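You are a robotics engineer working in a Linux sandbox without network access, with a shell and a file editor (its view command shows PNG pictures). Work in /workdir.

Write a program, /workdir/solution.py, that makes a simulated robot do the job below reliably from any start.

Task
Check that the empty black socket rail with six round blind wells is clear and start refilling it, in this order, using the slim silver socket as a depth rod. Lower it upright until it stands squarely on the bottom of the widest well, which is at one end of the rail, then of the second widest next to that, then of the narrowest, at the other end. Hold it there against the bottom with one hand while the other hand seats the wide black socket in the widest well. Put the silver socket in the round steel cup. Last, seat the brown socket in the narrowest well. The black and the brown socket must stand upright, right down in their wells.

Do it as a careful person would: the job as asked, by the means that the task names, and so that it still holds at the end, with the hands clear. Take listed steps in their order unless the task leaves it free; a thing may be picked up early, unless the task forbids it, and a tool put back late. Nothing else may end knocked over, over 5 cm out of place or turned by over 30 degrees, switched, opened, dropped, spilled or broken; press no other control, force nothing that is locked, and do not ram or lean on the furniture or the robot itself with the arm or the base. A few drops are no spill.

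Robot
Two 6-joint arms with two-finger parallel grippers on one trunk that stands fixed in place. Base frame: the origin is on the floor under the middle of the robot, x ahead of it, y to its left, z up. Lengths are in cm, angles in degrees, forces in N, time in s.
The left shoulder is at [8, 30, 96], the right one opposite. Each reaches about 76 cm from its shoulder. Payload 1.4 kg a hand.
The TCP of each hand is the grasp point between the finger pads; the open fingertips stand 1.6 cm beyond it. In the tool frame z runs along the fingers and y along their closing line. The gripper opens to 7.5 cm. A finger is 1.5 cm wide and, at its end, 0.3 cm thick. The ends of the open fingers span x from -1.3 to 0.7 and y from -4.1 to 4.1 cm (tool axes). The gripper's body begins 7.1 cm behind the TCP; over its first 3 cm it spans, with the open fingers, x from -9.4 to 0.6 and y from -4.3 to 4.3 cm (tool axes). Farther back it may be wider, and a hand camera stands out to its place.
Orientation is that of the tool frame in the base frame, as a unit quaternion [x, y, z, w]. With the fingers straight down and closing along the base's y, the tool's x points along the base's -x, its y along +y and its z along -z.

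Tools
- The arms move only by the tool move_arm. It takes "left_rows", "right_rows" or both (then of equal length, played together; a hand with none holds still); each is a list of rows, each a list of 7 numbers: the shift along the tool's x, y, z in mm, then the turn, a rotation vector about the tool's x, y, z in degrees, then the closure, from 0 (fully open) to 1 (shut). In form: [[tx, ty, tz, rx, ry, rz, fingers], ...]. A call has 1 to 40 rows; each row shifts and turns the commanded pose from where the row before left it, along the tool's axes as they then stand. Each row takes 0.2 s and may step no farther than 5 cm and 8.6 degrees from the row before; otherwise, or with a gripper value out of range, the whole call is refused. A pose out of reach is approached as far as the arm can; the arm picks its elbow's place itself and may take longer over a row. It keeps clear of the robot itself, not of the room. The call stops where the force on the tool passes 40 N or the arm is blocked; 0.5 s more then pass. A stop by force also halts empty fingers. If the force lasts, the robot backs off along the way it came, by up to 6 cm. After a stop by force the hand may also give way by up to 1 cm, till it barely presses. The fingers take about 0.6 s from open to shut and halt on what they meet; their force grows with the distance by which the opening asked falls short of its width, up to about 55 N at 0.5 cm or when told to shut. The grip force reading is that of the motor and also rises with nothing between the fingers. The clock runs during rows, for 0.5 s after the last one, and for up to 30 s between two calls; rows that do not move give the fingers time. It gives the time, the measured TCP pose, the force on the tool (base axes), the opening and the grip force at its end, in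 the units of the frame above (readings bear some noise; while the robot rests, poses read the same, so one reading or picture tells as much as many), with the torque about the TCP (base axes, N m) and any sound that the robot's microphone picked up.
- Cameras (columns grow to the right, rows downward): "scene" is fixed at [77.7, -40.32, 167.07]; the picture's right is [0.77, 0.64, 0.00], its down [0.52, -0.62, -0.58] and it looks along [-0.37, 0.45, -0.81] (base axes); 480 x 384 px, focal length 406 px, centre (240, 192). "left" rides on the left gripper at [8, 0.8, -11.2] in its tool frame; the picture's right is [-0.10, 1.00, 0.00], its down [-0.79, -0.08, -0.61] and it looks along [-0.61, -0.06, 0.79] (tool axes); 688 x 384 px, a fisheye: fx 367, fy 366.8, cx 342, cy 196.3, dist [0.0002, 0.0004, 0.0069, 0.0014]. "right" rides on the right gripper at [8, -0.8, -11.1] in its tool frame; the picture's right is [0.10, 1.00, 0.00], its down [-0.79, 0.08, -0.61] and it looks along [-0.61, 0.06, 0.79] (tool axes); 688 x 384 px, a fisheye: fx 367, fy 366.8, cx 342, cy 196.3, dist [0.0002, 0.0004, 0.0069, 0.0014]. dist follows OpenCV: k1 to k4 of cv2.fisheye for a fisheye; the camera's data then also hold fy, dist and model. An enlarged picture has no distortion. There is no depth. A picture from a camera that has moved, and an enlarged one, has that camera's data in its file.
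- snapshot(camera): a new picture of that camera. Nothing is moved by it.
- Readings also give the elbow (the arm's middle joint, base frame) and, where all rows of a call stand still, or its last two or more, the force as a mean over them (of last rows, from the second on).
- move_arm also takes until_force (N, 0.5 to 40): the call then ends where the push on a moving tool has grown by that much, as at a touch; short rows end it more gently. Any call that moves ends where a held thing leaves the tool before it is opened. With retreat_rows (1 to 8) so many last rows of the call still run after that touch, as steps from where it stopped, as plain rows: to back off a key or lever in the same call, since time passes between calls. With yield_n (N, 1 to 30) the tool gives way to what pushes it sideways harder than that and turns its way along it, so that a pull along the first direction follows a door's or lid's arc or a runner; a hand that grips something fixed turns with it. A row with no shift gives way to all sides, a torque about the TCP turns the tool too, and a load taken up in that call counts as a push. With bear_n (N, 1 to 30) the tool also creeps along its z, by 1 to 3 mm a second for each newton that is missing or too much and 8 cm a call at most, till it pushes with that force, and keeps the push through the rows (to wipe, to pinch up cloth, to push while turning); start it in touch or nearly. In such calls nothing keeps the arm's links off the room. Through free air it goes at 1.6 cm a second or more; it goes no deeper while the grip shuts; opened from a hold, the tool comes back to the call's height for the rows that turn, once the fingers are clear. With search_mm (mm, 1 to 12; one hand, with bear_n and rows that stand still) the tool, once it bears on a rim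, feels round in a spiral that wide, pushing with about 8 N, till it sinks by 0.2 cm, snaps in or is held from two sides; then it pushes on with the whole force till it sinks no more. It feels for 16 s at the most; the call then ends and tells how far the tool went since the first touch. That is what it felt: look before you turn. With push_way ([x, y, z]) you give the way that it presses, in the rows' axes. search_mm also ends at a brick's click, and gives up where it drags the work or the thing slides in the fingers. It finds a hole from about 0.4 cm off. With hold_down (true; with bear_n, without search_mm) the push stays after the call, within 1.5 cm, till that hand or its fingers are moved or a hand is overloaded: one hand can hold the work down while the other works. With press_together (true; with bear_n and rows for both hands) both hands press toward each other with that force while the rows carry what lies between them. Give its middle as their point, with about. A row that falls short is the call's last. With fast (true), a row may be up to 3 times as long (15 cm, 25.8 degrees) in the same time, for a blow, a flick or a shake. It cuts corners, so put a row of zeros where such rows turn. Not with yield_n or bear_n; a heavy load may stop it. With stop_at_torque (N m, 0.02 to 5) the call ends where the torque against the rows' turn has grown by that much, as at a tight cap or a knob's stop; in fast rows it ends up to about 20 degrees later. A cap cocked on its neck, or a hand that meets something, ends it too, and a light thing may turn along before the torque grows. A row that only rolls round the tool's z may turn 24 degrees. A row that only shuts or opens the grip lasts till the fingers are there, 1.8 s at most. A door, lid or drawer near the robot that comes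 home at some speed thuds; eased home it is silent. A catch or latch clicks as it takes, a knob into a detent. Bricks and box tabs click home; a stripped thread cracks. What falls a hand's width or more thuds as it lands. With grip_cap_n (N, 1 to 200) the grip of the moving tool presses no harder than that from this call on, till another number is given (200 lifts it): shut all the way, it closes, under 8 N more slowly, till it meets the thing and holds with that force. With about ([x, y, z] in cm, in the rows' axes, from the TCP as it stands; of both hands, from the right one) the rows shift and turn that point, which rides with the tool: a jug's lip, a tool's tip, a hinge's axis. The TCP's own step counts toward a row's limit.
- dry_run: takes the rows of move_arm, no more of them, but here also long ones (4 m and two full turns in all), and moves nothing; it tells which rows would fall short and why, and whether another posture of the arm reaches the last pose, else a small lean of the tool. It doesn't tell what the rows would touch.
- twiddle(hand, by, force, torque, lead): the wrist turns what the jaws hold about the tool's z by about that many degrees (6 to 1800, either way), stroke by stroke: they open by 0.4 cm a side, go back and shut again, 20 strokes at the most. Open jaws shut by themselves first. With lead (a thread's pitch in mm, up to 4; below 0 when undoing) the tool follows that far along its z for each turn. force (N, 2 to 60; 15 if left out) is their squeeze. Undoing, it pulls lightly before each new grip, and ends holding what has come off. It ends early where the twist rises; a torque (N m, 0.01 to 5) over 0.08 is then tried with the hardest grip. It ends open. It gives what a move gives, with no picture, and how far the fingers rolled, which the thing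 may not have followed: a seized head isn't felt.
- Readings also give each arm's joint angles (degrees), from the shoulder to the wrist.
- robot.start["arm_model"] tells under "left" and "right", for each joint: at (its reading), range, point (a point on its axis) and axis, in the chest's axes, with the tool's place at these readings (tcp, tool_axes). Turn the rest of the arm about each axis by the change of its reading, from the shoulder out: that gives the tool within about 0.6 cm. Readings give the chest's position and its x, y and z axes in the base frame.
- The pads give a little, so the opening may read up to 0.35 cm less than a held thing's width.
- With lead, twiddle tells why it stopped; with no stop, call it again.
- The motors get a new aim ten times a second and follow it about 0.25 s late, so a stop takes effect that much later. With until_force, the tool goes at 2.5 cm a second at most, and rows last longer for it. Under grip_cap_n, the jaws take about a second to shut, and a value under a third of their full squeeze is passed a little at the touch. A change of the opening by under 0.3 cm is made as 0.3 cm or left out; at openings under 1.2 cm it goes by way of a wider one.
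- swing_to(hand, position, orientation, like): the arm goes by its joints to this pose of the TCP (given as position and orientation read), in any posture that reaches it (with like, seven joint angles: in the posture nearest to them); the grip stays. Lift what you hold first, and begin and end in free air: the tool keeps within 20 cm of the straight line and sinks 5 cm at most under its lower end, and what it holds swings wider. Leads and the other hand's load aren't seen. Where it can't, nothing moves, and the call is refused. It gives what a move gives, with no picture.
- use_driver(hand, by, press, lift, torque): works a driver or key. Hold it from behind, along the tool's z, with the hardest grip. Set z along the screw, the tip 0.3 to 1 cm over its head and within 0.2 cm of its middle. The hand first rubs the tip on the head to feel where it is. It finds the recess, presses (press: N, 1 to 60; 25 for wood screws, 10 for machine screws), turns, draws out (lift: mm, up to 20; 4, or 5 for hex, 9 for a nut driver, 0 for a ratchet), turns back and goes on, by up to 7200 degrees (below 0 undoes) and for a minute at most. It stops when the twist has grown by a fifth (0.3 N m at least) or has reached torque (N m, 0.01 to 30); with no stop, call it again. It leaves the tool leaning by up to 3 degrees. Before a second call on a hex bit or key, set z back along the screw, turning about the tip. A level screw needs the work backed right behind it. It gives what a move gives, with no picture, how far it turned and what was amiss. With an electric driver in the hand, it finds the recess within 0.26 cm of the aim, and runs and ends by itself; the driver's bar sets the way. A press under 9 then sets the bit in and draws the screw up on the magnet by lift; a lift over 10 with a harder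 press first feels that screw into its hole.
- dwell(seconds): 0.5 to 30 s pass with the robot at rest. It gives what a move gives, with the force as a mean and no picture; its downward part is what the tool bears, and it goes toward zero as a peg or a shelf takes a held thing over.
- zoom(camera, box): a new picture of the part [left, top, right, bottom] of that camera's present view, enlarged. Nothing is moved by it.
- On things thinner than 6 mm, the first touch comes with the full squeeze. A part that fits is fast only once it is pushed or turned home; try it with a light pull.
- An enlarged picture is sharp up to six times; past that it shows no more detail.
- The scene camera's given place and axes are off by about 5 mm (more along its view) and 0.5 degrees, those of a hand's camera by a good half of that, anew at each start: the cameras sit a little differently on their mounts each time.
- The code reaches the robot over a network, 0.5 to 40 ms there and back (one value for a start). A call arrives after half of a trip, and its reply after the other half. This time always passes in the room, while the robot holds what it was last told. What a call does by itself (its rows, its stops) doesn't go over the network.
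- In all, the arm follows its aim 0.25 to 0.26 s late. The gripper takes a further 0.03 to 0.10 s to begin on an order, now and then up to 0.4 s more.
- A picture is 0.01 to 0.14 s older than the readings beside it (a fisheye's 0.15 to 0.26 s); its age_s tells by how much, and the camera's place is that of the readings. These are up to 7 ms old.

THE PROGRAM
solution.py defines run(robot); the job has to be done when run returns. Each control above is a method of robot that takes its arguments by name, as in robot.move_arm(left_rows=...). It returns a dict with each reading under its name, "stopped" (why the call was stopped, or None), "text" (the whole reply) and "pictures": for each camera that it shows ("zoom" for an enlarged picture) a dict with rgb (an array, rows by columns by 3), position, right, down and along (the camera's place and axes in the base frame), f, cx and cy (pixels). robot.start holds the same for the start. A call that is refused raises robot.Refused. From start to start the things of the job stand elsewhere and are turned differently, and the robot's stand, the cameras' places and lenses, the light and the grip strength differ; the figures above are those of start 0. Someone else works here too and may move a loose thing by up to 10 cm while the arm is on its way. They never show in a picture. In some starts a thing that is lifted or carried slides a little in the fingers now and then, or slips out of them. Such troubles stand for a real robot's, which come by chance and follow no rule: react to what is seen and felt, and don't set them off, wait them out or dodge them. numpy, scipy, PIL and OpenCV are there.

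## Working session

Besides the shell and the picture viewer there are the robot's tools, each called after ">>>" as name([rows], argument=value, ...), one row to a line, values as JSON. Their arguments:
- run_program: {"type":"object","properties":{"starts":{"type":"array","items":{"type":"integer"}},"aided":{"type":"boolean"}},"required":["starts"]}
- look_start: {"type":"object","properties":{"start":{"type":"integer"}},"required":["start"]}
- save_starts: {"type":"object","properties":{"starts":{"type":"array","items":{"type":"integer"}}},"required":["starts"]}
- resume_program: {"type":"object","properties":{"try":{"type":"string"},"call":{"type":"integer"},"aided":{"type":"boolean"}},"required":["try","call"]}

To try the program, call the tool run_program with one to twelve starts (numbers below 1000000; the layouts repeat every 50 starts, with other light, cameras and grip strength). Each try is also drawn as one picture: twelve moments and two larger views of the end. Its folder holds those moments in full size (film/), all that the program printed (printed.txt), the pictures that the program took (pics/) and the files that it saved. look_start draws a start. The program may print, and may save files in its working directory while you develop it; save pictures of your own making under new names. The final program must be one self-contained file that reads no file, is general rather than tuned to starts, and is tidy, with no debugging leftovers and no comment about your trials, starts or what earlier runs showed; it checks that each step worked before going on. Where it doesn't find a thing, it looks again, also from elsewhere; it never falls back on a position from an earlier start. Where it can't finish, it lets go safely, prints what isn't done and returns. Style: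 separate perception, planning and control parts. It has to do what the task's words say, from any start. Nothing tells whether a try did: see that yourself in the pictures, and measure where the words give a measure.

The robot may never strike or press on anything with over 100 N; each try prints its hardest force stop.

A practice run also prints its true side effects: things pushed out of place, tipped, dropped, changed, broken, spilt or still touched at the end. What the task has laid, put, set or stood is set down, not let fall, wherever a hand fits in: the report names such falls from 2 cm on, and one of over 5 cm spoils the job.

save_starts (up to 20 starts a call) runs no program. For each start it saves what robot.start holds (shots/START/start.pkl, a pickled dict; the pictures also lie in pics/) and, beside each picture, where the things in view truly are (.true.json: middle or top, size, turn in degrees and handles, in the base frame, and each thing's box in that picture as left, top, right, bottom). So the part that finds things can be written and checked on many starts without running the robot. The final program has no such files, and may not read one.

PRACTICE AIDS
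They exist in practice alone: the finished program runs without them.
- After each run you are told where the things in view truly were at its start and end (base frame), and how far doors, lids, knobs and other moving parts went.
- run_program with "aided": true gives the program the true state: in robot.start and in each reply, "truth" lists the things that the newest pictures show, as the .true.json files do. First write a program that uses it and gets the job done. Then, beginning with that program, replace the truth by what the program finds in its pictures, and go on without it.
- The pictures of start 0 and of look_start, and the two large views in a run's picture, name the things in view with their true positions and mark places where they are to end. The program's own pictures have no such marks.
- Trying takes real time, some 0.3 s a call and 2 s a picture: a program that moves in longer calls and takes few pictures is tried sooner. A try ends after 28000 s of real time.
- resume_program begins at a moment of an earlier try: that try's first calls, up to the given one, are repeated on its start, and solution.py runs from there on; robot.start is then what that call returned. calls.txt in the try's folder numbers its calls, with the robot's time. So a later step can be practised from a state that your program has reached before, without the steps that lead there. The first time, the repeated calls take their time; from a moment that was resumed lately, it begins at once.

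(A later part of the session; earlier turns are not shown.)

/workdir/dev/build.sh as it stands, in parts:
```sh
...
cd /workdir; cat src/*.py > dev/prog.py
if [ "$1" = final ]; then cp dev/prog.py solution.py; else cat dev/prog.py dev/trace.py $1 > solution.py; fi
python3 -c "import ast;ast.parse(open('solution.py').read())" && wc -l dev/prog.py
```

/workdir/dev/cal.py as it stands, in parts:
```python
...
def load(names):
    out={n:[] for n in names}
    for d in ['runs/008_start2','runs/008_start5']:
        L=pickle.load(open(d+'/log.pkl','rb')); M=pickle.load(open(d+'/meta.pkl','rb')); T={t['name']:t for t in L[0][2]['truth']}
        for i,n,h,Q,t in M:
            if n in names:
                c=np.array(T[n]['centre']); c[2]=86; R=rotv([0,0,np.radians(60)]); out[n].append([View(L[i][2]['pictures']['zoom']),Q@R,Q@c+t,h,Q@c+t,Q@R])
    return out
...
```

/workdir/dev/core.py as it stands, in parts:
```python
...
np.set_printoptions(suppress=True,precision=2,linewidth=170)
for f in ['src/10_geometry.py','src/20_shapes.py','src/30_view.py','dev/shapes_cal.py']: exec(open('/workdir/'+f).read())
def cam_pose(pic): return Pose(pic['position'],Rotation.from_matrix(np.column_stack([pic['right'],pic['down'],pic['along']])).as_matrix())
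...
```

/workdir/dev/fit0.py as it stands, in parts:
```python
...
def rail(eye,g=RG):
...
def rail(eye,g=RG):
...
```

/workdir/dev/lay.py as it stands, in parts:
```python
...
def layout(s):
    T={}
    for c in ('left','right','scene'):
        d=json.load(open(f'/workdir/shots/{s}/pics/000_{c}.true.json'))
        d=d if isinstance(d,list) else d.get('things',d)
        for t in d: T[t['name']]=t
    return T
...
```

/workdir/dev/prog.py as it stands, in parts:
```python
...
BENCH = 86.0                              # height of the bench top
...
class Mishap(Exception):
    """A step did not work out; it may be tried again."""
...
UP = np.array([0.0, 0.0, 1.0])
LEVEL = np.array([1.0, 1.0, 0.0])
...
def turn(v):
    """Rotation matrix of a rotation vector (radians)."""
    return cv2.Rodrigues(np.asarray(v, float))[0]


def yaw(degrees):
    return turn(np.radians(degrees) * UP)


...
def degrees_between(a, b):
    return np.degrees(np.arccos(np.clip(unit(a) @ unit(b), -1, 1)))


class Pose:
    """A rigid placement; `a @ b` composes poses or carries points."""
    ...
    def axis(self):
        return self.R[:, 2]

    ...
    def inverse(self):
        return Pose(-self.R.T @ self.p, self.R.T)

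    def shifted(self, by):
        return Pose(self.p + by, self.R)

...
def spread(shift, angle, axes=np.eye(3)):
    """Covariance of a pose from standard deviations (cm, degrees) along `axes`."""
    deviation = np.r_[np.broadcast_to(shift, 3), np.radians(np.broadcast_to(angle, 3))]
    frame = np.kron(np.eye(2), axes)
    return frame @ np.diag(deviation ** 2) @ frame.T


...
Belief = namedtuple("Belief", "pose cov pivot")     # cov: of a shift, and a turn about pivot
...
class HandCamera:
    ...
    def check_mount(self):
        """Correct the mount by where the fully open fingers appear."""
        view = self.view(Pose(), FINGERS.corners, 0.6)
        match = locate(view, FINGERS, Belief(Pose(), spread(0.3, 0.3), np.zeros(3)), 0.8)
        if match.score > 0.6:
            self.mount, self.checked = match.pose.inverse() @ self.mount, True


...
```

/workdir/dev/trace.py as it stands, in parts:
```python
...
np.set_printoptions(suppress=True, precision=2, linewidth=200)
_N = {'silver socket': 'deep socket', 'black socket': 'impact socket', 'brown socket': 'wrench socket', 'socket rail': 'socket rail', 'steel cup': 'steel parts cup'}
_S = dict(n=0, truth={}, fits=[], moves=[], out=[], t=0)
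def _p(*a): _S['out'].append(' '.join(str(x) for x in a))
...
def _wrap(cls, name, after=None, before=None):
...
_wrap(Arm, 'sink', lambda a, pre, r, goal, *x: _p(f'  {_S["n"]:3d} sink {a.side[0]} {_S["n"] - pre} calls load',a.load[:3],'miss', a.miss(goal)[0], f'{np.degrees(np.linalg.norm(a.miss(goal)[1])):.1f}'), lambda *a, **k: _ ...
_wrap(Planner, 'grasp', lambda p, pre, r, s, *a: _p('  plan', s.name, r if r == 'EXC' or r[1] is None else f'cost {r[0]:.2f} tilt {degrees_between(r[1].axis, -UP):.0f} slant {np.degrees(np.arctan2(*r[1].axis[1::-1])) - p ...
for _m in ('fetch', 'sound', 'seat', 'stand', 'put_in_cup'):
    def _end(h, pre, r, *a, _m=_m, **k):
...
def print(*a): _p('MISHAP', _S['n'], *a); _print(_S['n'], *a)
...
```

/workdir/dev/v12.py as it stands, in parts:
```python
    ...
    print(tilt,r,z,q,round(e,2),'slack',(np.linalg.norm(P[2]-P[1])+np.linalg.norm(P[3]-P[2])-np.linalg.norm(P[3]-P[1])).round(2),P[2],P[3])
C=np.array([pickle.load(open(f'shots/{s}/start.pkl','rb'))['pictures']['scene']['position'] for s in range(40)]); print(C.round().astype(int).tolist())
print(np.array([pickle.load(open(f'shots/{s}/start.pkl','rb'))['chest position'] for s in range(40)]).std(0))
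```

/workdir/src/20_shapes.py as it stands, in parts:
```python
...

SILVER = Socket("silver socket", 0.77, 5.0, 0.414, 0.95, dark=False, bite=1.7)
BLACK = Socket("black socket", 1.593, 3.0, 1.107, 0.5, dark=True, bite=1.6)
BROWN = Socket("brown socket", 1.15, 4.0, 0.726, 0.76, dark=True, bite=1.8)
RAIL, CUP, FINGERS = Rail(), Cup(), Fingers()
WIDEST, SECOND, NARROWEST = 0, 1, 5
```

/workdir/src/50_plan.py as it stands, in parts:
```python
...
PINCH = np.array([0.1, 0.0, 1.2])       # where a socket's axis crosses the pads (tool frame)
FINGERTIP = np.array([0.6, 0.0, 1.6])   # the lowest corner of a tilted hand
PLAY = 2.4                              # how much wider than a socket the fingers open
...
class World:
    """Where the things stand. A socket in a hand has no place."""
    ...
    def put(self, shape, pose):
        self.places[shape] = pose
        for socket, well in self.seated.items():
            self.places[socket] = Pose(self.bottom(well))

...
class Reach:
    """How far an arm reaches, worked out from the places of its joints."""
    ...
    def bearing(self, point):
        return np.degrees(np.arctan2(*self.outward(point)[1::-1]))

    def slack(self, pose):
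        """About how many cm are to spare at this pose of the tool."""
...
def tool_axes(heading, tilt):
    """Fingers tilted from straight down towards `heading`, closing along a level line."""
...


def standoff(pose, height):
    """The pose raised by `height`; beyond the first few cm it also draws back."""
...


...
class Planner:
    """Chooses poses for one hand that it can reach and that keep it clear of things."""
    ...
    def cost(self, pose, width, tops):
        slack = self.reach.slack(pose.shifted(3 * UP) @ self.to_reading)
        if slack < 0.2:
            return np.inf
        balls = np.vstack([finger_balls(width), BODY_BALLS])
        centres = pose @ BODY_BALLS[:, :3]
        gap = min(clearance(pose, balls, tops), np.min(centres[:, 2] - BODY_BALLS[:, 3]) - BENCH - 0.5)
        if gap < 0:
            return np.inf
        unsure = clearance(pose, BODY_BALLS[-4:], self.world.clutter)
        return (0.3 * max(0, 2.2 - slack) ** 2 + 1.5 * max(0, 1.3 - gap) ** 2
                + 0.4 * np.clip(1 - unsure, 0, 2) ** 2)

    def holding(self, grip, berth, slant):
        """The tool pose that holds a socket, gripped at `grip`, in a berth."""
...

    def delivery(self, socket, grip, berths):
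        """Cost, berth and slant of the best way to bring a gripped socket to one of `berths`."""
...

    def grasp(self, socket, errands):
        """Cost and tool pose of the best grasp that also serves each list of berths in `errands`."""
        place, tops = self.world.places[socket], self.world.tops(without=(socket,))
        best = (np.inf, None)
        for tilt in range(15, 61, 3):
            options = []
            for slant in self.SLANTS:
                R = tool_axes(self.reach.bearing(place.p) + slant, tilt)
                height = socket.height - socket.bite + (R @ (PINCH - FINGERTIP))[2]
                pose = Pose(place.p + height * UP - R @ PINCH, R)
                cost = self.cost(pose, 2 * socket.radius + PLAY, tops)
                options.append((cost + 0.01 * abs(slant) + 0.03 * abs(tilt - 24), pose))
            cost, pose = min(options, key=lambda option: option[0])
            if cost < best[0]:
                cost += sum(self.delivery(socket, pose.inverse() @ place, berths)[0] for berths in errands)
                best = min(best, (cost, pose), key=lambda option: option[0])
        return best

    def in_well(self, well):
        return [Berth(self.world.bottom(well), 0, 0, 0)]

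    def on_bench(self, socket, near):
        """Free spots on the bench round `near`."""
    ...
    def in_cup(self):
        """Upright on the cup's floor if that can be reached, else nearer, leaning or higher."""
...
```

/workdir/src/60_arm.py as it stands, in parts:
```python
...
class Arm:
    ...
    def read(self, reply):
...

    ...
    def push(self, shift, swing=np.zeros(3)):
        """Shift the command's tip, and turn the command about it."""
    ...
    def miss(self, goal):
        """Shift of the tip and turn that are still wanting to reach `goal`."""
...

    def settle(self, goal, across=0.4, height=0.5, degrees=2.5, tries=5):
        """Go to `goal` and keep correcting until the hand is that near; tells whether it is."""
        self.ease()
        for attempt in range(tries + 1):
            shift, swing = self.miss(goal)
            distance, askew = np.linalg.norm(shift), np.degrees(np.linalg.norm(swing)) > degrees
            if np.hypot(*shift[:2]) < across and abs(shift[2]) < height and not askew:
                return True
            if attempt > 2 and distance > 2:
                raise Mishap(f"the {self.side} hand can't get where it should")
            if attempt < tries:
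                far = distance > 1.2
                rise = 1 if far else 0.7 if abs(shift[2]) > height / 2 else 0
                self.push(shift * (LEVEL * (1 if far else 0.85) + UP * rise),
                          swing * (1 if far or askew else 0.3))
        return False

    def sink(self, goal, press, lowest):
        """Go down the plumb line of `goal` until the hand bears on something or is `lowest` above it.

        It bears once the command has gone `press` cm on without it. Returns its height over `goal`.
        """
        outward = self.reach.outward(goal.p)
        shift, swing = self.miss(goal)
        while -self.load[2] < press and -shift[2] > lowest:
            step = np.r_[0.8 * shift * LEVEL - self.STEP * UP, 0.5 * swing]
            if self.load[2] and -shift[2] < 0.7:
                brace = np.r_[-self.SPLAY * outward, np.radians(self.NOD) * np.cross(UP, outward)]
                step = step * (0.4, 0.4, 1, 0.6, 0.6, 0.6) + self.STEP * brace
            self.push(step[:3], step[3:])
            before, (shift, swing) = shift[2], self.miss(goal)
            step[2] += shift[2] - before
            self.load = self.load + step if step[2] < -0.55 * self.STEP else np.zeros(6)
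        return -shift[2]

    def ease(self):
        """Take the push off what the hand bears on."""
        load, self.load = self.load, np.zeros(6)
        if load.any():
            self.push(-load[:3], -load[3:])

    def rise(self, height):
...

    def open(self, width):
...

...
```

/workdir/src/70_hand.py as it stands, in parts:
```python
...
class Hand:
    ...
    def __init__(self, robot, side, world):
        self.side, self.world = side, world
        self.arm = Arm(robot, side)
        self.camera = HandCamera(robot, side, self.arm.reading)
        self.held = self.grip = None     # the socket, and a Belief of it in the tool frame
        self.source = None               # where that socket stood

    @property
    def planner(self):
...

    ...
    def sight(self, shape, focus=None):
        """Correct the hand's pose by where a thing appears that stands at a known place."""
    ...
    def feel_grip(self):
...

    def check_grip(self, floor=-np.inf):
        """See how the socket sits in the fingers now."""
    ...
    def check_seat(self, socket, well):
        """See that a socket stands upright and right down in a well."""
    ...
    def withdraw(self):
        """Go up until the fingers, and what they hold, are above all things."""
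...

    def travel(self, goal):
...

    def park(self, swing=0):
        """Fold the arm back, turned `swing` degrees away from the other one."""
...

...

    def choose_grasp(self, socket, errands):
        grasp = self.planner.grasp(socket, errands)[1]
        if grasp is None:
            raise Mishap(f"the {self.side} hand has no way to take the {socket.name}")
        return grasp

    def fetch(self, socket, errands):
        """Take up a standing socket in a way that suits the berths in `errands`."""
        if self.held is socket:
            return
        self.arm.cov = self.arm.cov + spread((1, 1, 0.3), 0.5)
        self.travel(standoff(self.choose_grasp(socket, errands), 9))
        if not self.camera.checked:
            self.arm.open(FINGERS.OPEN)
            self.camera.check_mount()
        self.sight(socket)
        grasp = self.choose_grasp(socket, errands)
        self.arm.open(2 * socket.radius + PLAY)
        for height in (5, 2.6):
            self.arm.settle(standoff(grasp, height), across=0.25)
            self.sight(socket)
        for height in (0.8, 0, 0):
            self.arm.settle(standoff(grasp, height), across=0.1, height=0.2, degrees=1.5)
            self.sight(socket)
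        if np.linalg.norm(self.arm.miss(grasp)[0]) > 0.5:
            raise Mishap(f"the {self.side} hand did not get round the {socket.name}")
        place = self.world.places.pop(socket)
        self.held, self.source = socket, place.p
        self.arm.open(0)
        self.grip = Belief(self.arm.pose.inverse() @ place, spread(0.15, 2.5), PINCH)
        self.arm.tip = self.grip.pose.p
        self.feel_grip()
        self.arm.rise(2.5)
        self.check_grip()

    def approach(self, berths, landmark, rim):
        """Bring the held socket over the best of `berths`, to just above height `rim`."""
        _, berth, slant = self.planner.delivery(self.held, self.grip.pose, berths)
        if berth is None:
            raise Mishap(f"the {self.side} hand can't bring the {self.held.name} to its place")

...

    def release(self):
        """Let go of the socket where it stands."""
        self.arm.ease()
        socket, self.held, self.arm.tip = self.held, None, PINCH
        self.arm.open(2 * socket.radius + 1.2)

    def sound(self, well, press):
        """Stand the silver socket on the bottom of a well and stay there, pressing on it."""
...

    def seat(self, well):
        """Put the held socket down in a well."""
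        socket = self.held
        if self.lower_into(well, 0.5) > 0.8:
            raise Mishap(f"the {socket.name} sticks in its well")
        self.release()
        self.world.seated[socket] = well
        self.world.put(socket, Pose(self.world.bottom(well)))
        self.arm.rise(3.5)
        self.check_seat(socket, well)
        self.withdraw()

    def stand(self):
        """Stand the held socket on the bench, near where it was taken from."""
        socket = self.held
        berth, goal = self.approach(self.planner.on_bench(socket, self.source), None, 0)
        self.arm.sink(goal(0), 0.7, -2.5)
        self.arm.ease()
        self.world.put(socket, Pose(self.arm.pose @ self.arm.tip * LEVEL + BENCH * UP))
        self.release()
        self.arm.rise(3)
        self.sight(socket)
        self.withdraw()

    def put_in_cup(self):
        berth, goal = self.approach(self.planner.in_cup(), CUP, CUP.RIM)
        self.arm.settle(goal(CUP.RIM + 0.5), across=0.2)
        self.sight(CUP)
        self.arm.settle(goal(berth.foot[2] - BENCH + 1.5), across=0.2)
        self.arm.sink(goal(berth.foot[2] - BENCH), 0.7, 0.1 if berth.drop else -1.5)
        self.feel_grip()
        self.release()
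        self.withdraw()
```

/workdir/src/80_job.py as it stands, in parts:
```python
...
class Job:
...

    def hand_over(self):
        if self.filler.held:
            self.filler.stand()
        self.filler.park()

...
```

```bash
cd /workdir && python3 - <<'E'
def rep(f,*pairs):
    s=open(f).read()
    for a,b in pairs:
        assert s.count(a)==1,(f,a,s.count(a)); s=s.replace(a,b)
    open(f,'w').write(s)
def between(f,a,b,new):
    s=open(f).read(); i=s.index(a); j=s.index(b,i); open(f,'w').write(s[:i]+new+s[j:])
open('dev/ed.py','w').write('''def rep(f,*pairs):
    f='/workdir/'+f; s=open(f).read()
    for a,b in pairs:
        assert s.count(a)==1,(f,a,s.count(a)); s=s.replace(a,b)
    open(f,'w').write(s)
def between(f,a,b,new):
    f='/workdir/'+f; s=open(f).read(); i=s.index(a); j=s.index(b,i); open(f,'w').write(s[:i]+new+s[j:])
''')
rep('src/20_shapes.py',('dark=False, bite=1.7','dark=False, bite=2.1'),('dark=True, bite=1.6','dark=True, bite=1.9'),('dark=True, bite=1.8','dark=True, bite=1.9'))
rep('src/50_plan.py',('0.3 * max(0, 2.2 - slack)','0.3 * max(0, 3.2 - slack)'))
between('src/50_plan.py','    def grasp(self','    def in_well','''    def toll(self, socket, grip, errands):
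        """Cost of bringing a gripped socket to one berth of each list in `errands`."""
        return sum(self.delivery(socket, grip, berths)[0] for berths in errands)

    def grasp(self, socket, place, errands):
        """Cost and tool pose of the best grasp of a standing socket that also serves `errands`."""
        tops = self.world.tops(without=(socket,))
        best = (np.inf, None)
        for shallow, tilt in product((0, 0.5), range(15, 64, 3)):
            options = []
            for slant in self.SLANTS:
                R = tool_axes(self.reach.bearing(place.p) + slant, tilt)
                height = socket.height - socket.bite + shallow + (R @ (PINCH - FINGERTIP))[2]
                pose = Pose(place.p + height * UP - R @ PINCH, R)
                cost = self.cost(pose, 2 * socket.radius + PLAY, tops)
                options.append((cost + 0.01 * abs(slant) + 0.03 * abs(tilt - 24) + shallow, pose))
            cost, pose = min(options, key=lambda option: option[0])
            if cost < best[0]:
                cost += self.toll(socket, pose.inverse() @ place, errands)
                best = min(best, (cost, pose), key=lambda option: option[0])
        return best

''')
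between('src/60_arm.py','    def sink(self','    def ease','''    def sink(self, goal, press, touch=0.0, lowest=-1.5):
        """Go down the plumb line of `goal` until the hand bears on something or is `lowest` above it.

        It bears once the command has gone `press` cm on without it; that must be more while
        the hand is well above the height `touch` at which it should. Returns its height over `goal`.
        """
        outward = self.reach.outward(goal.p)
        brace = np.r_[-self.SPLAY * outward, np.radians(self.NOD) * np.cross(UP, outward)]
        shift, swing = self.miss(goal)
        while -shift[2] > lowest and -self.load[2] < press + 1.3 * (-shift[2] > touch + 0.45):
            step = np.r_[0.8 * shift * LEVEL - self.STEP * UP, 0.5 * swing]
            if self.load[2] and -shift[2] < 1.0:
                step = step * (0.4, 0.4, 1, 0.6, 0.6, 0.6) + self.STEP * brace
            self.push(step[:3], step[3:])
            before, (shift, swing) = shift[2], self.miss(goal)
            step[2] += max(0, shift[2] - before)
            self.load = self.load + step if step[2] < -0.55 * self.STEP else np.zeros(6)
        return -shift[2]

''')
rep('src/60_arm.py',('''        self.ease()
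        for attempt in range(tries + 1):''','''        self.ease()
        if self.reach.slack(goal @ self.error.inverse()) < -0.4:
            raise Mishap(f"the {self.side} hand can't reach that far")
        for attempt in range(tries + 1):'''))
between('src/70_hand.py','    def choose_grasp','    def release','''    def choose_grasp(self, socket, errands):
        grasp = self.planner.grasp(socket, self.world.places[socket], errands)[1]
        if grasp is None:
            raise Mishap(f"the {self.side} hand has no way to take the {socket.name}")
        return grasp

    def take(self, socket, errands):
        """Take up a standing socket in a way that suits the berths in `errands`."""
        self.arm.cov = self.arm.cov + spread((1, 1, 0.3), 0.5)
        self.travel(standoff(self.choose_grasp(socket, errands), 9))
        if not self.camera.checked:
            self.arm.open(FINGERS.OPEN)
            self.camera.check_mount()
        self.sight(socket)
        grasp = self.choose_grasp(socket, errands)
        self.arm.open(2 * socket.radius + PLAY)
        for height in (5, 2.9):
            self.arm.settle(standoff(grasp, height), across=0.25)
            self.sight(socket)
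        for height in (0.8, 0, 0):
            self.arm.settle(standoff(grasp, height), across=0.12, height=0.25, degrees=1.5)
            self.sight(socket)
        if np.linalg.norm(self.arm.miss(grasp)[0]) > 0.6:
            raise Mishap(f"the {self.side} hand did not get round the {socket.name}")
        place = self.world.places.pop(socket)
        self.held, self.source = socket, place.p
        self.toll = self.planner.toll(socket, grasp.inverse() @ place, errands)
        self.arm.open(0)
        self.grip = Belief(self.arm.pose.inverse() @ place, spread(0.15, 2.5), PINCH)
        self.arm.tip = self.grip.pose.p
        self.feel_grip()
        self.arm.rise(2.2)
        self.check_grip()

    def fingertip(self):
        """Height of the fingertips over the foot of the held socket."""
        return (self.grip.pose.inverse() @ FINGERTIP)[2]

    def fetch(self, socket, errands):
        """Get a socket in hand; stand it down and take it anew if it has slid too far."""
        for _ in range(3):
            if self.held:
                toll = self.planner.toll(socket, self.grip.pose, errands)
                if socket.height - self.fingertip() > 1.0 and toll < 1.3 * self.toll + 0.7:
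                    return
                self.stand(self.planner.on_bench(socket, self.source))
            self.take(socket, errands)

    def approach(self, berths, landmark, rim):
        """Bring the held socket over the best of `berths`, to just above height `rim`."""
        _, berth, slant = self.planner.delivery(self.held, self.grip.pose, berths)
        if berth is None:
            raise Mishap(f"the {self.side} hand can't bring the {self.held.name} to its place")

        def goal(height):
            """The tool pose with the socket's foot at this height over the bench."""
            pose = self.planner.holding(self.grip.pose, berth, slant)
            return standoff(pose, BENCH + height - berth.foot[2])

        def look():
            self.check_grip()
            if landmark:
                self.sight(landmark, berth.foot if landmark is RAIL else None)

        if landmark or np.hypot(*self.arm.miss(goal(0))[0][:2]) > 1.5:
            self.arm.cov = self.arm.cov + spread((0.7, 0.7, 0.2), 0.5)
            self.travel(goal(max(self.CARRY, rim + 3)))
            look()
        self.arm.settle(goal(rim + 2.2), across=0.25)
        look()
        return berth, goal

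    def lower_into(self, well, press):
        """Lower the held socket into a well until it, or the fingers, bear on the rail."""
        socket = self.held
        berth, goal = self.approach(self.planner.in_well(well), RAIL, RAIL.RIM)
        room = RAIL.WELLS[well][1] - socket.radius
        outward = self.arm.reach.outward(berth.foot)
        depth = RAIL.RIM - RAIL.FLOOR
        for nudge in (0, 0, 0.15, -0.15, 0.3, -0.3):
            for _ in range(3):
                above = goal(RAIL.RIM + 0.9).shifted(nudge * outward)
                self.arm.settle(above, across=max(0.07, 0.35 * room), height=0.45, degrees=1.3)
                self.check_grip()
                self.sight(RAIL, berth.foot)
                shift, swing = self.arm.miss(goal(RAIL.RIM + 0.9).shifted(nudge * outward))
                if np.hypot(*shift[:2]) < max(0.12, 0.5 * room) and np.degrees(np.linalg.norm(swing)) < 2:
                    break
            bottom = goal(RAIL.FLOOR).shifted(nudge * outward)
            if self.arm.sink(bottom, 1.0, depth, depth - 0.6) < depth - 0.6:
                touch = max(0, depth - self.fingertip())
                if self.arm.sink(bottom, press, touch) > touch + 0.45:
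                    raise Mishap(f"the {socket.name} sticks in the well")
                return self.feel_grip()
        raise Mishap(f"the {socket.name} does not go into the well")

''')
between('src/70_hand.py','    def seat(self','    def put_in_cup','''    def seat(self, well):
        """Put the held socket down in a well."""
        socket = self.held
        self.lower_into(well, 0.5)
        self.release()
        self.world.seated[socket] = well
        self.world.put(socket, Pose(self.world.bottom(well)))
        self.arm.rise(3.5)
        self.check_seat(socket, well)
        self.withdraw()

    def stand(self, berths):
        """Stand the held socket on the bench."""
        socket = self.held
        goal = self.approach(berths, None, 0)[1]
        if self.arm.sink(goal(0), 0.7, 0.3, -2.5) > 1.2:
            raise Mishap(f"something is in the way of the {socket.name}")
        self.feel_grip()
        self.arm.ease()
        self.world.put(socket, Pose(self.arm.pose @ self.arm.tip * LEVEL + BENCH * UP))
        self.release()
        self.arm.rise(3)
        self.sight(socket)

''')
rep('src/70_hand.py',("self.arm.sink(goal(berth.foot[2] - BENCH), 0.7, 0.1 if berth.drop else -1.5)","self.arm.sink(goal(berth.foot[2] - BENCH), 0.7, 0.2, 0.1 if berth.drop else -1.5)"),
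 ("        self.source = None               # where that socket stood\n","        self.source = self.toll = None   # where it stood, and the planned cost of carrying it\n"))
between('src/80_job.py','    def hand_over','    def seat(','''    def holder_errands(self):
        return [self.holder.planner.in_well(NARROWEST), self.holder.planner.in_cup()]

    def hand_over(self):
        """Stand the silver socket where the other hand can take it."""
        if self.filler.held:
            berths = self.filler.planner.on_bench(SILVER, self.filler.source * (1, 0.5, 1))[:6]
            self.filler.stand([berth._replace(cost=berth.cost + min(20, self.holder.planner.grasp(
                SILVER, Pose(berth.foot), self.holder_errands())[0])) for berth in berths])
        self.filler.park()

    def hold(self):
        self.holder.fetch(SILVER, self.holder_errands())
        self.holder.sound(NARROWEST, 1.7)

''')
rep('dev/trace.py',("_wrap(Planner, 'grasp', lambda p, pre, r, s, *a: _p('  plan', s.name, r if r == 'EXC' or r[1] is None else f'cost {r[0]:.2f} tilt {degrees_between(r[1].axis, -UP):.0f} slant {np.degrees(np.arctan2(*r[1].axis[1::-1])) - p.reach.bearing(r[1].p):.0f}'))",
"_wrap(Planner, 'grasp', lambda p, pre, r, s, *a: _p('  plan', s.name, a[0].p, r if r == 'EXC' or r[1] is None else f'cost {r[0]:.2f} tilt {degrees_between(r[1].axis, -UP):.0f} slant {np.degrees(np.arctan2(*r[1].axis[1::-1])) - p.reach.bearing(r[1].p):.0f} bite {86 + s.height - (r[1] @ FINGERTIP)[2]:.1f}'))"),
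("for _m in ('fetch',","for _m in ('take',"))
E
dev/build.sh
cat > dev/t_plan.py <<'E'
import sys,pickle,time; sys.path.insert(0,'dev'); from prog import *; from lay import layout
np.set_printoptions(suppress=True,precision=2,linewidth=170)
N={SILVER:'deep socket',BLACK:'impact socket',BROWN:'wrench socket',RAIL:'socket rail',CUP:'steel parts cup'}
for s in eval(sys.argv[1]):
    st=pickle.load(open(f'shots/{s}/start.pkl','rb')); T=layout(s); w=World()
    for k,n in N.items(): w.put(k,Pose([*T[n]['centre'][:2],86],yaw(60)))
    for pitch in (-5,0,5):
        L,R=[Planner(Reach(st,h),w,Pose(R=turn([0,np.radians(pitch),0]))) for h in('left','right')]; t0=time.time(); out=[]
        for P,sock,er in ((L,SILVER,[L.in_well(0),L.in_well(1)]),(R,SILVER,[R.in_well(5),R.in_cup()]),(L,BLACK,[L.in_well(0)]),(R,BROWN,[R.in_well(5)])):
            c,g=P.grasp(sock,w.places[sock],er)
            if g is None: out.append('NONE'); continue
            gr=g.inverse()@w.places[sock]; d=P.delivery(sock,gr,er[-1]); d0=P.delivery(sock,gr,er[0]); sl=P.reach.slack(P.holding(gr,*d0[1:]).shifted(3*UP)@P.to_reading)
            out.append(f'{c:4.1f} t{degrees_between(g.axis,-UP):2.0f} s{np.degrees(np.arctan2(*g.axis[1::-1]))-P.reach.bearing(g.p):3.0f} b{86+sock.height-(g@FINGERTIP)[2]:.1f} k{sl:.1f}'+(f' (n{np.linalg.norm((d[1].foot-w.places[CUP].p)[:2]):.1f} l{d[1].lean} d{d[1].drop})' if len(er[-1])>1 else ''))
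        print(s,'%2d'%pitch,' | '.join(out),f'{time.time()-t0:.1f}s')
E
python3 dev/t_plan.py "(1,4,7,8,17,19,27,29,32,36)"
```

```text
1216 dev/prog.py
1 -5  2.3 t60 s  0 b1.6 k2.1 |  6.6 t57 s  0 b1.6 k11.6 (n2.8 l10 d1.4) |  4.5 t54 s  0 b1.4 k0.2 |  0.4 t36 s  0 b1.9 k2.9 1.9s
1  0  1.0 t57 s  0 b2.1 k3.0 |  5.2 t54 s  0 b1.6 k12.4 (n1.0 l10 d0.7) |  2.2 t54 s  0 b1.4 k2.2 |  0.3 t33 s  0 b1.9 k3.7 1.9s
1  5  0.9 t54 s  0 b2.1 k3.7 |  3.8 t51 s  0 b1.6 k13.1 (n0.0 l10 d0) |  0.9 t51 s  0 b1.9 k3.0 |  0.1 t27 s  0 b1.9 k3.2 1.7s
4 -5  2.8 t60 s  0 b1.6 k1.7 |  0.4 t39 s  0 b2.1 k3.9 (n0.0 l0 d0) |  4.5 t54 s  0 b1.4 k0.2 |  0.4 t36 s  0 b1.9 k2.9 0.3s
4  0  1.2 t57 s  0 b2.1 k2.6 |  0.3 t33 s  0 b2.1 k3.4 (n0.0 l0 d0) |  2.2 t54 s  0 b1.4 k2.2 |  0.3 t33 s  0 b1.9 k3.7 0.3s
4  5  1.0 t54 s  0 b2.1 k3.2 |  0.1 t27 s  0 b2.1 k2.8 (n0.0 l0 d0) |  0.9 t51 s -0 b1.9 k3.0 |  0.1 t27 s  0 b1.9 k3.2 0.3s
7 -5  0.9 t54 s -0 b2.1 k3.1 |  8.6 t48 s  0 b1.6 k4.1 (n2.8 l20 d1.4) |  1.0 t51 s -0 b1.9 k2.5 |  0.6 t45 s  0 b1.9 k3.3 1.3s
7  0  0.8 t51 s  0 b2.1 k3.9 |  6.9 t57 s  0 b1.6 k8.2 (n2.8 l10 d1.4) |  0.7 t48 s -0 b1.9 k3.2 |  0.5 t39 s -0 b1.9 k2.8 1.3s
7  5  0.6 t45 s -0 b2.1 k3.4 |  5.6 t54 s  0 b1.6 k8.8 (n1.0 l10 d0.7) |  0.6 t42 s -0 b1.9 k2.7 |  0.4 t36 s  0 b1.9 k3.5 1.4s
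8 -5  1.3 t57 s  0 b2.1 k2.5 |  6.4 t57 s  0 b1.6 k10.0 (n2.8 l10 d1.4) |  2.2 t54 s  0 b1.4 k2.1 |  0.5 t42 s -0 b1.9 k3.9 2.0s
8  0  1.0 t54 s  0 b2.1 k3.2 |  4.7 t54 s  0 b1.6 k10.7 (n1.0 l10 d0.7) |  0.9 t51 s  0 b1.9 k2.9 |  0.4 t36 s  0 b1.9 k3.4 2.0s
8  5  0.7 t48 s  0 b2.1 k3.1 |  3.2 t51 s  0 b1.6 k11.5 (n0.0 l10 d0) |  0.7 t48 s -0 b1.9 k3.7 |  0.2 t30 s -0 b1.9 k2.9 1.6s
17 -5  2.3 t60 s -0 b1.6 k2.1 |  0.8 t51 s -0 b2.1 k9.2 (n0.0 l0 d0) |  4.5 t54 s -0 b1.4 k0.2 |  0.4 t36 s  0 b1.9 k2.9 0.5s
17  0  1.0 t57 s -0 b2.1 k3.0 |  0.6 t45 s  0 b2.1 k8.7 (n0.0 l0 d0) |  2.2 t54 s -0 b1.4 k2.2 |  0.3 t33 s  0 b1.9 k3.7 0.4s
17  5  0.9 t54 s -0 b2.1 k3.7 |  0.5 t39 s  0 b2.1 k8.1 (n0.0 l0 d0) |  0.9 t51 s  0 b1.9 k3.0 |  0.1 t27 s -0 b1.9 k3.1 0.3s
19 -5  1.0 t57 s -0 b2.1 k2.9 |  2.0 t60 s -0 b1.6 k11.2 (n0.0 l0 d0) |  2.2 t54 s  0 b1.4 k2.1 |  0.5 t42 s -0 b1.9 k3.9 0.8s
19  0  0.9 t54 s  0 b2.1 k3.6 |  1.2 t57 s  0 b2.1 k12.2 (n0.0 l0 d0) |  0.9 t51 s -0 b1.9 k3.0 |  0.4 t36 s  0 b1.9 k3.4 0.6s
19  5  0.7 t48 s -0 b2.1 k3.1 |  0.9 t51 s  0 b2.1 k11.6 (n0.0 l0 d0) |  0.7 t48 s -0 b1.9 k3.7 |  0.2 t30 s -0 b1.9 k2.9 0.5s
27 -5  2.2 t60 s  0 b1.6 k2.0 |  1.8 t57 s  0 b2.1 k1.8 (n0.0 l0 d0) |  5.7 t54 s -0 b1.9 k0.3 |  2.2 t57 s  0 b1.4 k1.9 0.3s
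27  0  1.0 t57 s  0 b2.1 k2.9 |  1.1 t54 s  0 b2.1 k2.5 (n0.0 l0 d0) |  2.3 t54 s -0 b1.4 k2.0 |  1.0 t54 s  0 b1.9 k2.8 0.3s
27  5  0.9 t54 s  0 b2.1 k3.5 |  0.8 t51 s  0 b2.1 k3.3 (n0.0 l0 d0) |  0.9 t51 s -0 b1.9 k2.9 |  0.8 t51 s  0 b1.9 k3.5 0.3s
29 -5  1.0 t57 s -0 b2.1 k2.9 |  9.9 t48 s -0 b1.6 k6.1 (n2.8 l20 d1.4) |  2.6 t54 s  0 b1.4 k1.7 |  0.5 t42 s  0 b1.9 k3.9 1.4s
29  0  0.9 t54 s -0 b2.1 k3.6 |  7.5 t57 s  0 b1.6 k12.0 (n2.8 l10 d1.4) |  1.1 t51 s  0 b1.9 k2.6 |  0.4 t36 s  0 b1.9 k3.4 1.5s
29  5  0.7 t48 s -0 b2.1 k3.1 |  6.4 t57 s  0 b1.6 k13.9 (n2.8 l10 d1.4) |  0.8 t48 s  0 b1.9 k3.3 |  0.2 t30 s  0 b1.9 k2.9 1.6s
32 -5  2.3 t60 s  0 b1.6 k2.1 |  1.1 t54 s  0 b2.1 k10.5 (n0.0 l0 d0) |  4.5 t54 s  0 b1.4 k0.2 |  0.4 t36 s  0 b1.9 k2.9 0.7s
32  0  1.0 t57 s  0 b2.1 k3.0 |  0.7 t48 s  0 b2.1 k10.0 (n0.0 l0 d0) |  2.2 t54 s  0 b1.4 k2.2 |  0.3 t33 s -0 b1.9 k3.7 0.5s
32  5  0.9 t54 s  0 b2.1 k3.7 |  0.5 t42 s  0 b2.1 k9.5 (n0.0 l0 d0) |  0.9 t51 s  0 b1.9 k3.0 |  0.1 t27 s  0 b1.9 k3.1 0.4s
36 -5  0.9 t48 s -0 b2.1 k2.5 |  1.2 t57 s -0 b2.1 k3.3 (n0.0 l0 d0) |  0.7 t48 s -0 b1.9 k3.1 |  1.2 t54 s  0 b1.9 k2.3 0.3s
36  0  0.6 t45 s -0 b2.1 k3.3 |  0.9 t51 s  0 b2.1 k2.8 (n0.0 l0 d0) |  0.6 t45 s  0 b1.9 k3.9 |  0.8 t51 s  0 b1.9 k3.0 0.3s
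36  5  0.5 t39 s -0 b2.1 k2.7 |  0.7 t48 s  0 b2.1 k3.5 (n0.0 l0 d0) |  0.4 t39 s  0 b1.9 k3.4 |  0.7 t48 s  0 b1.9 k3.7 0.3s
```

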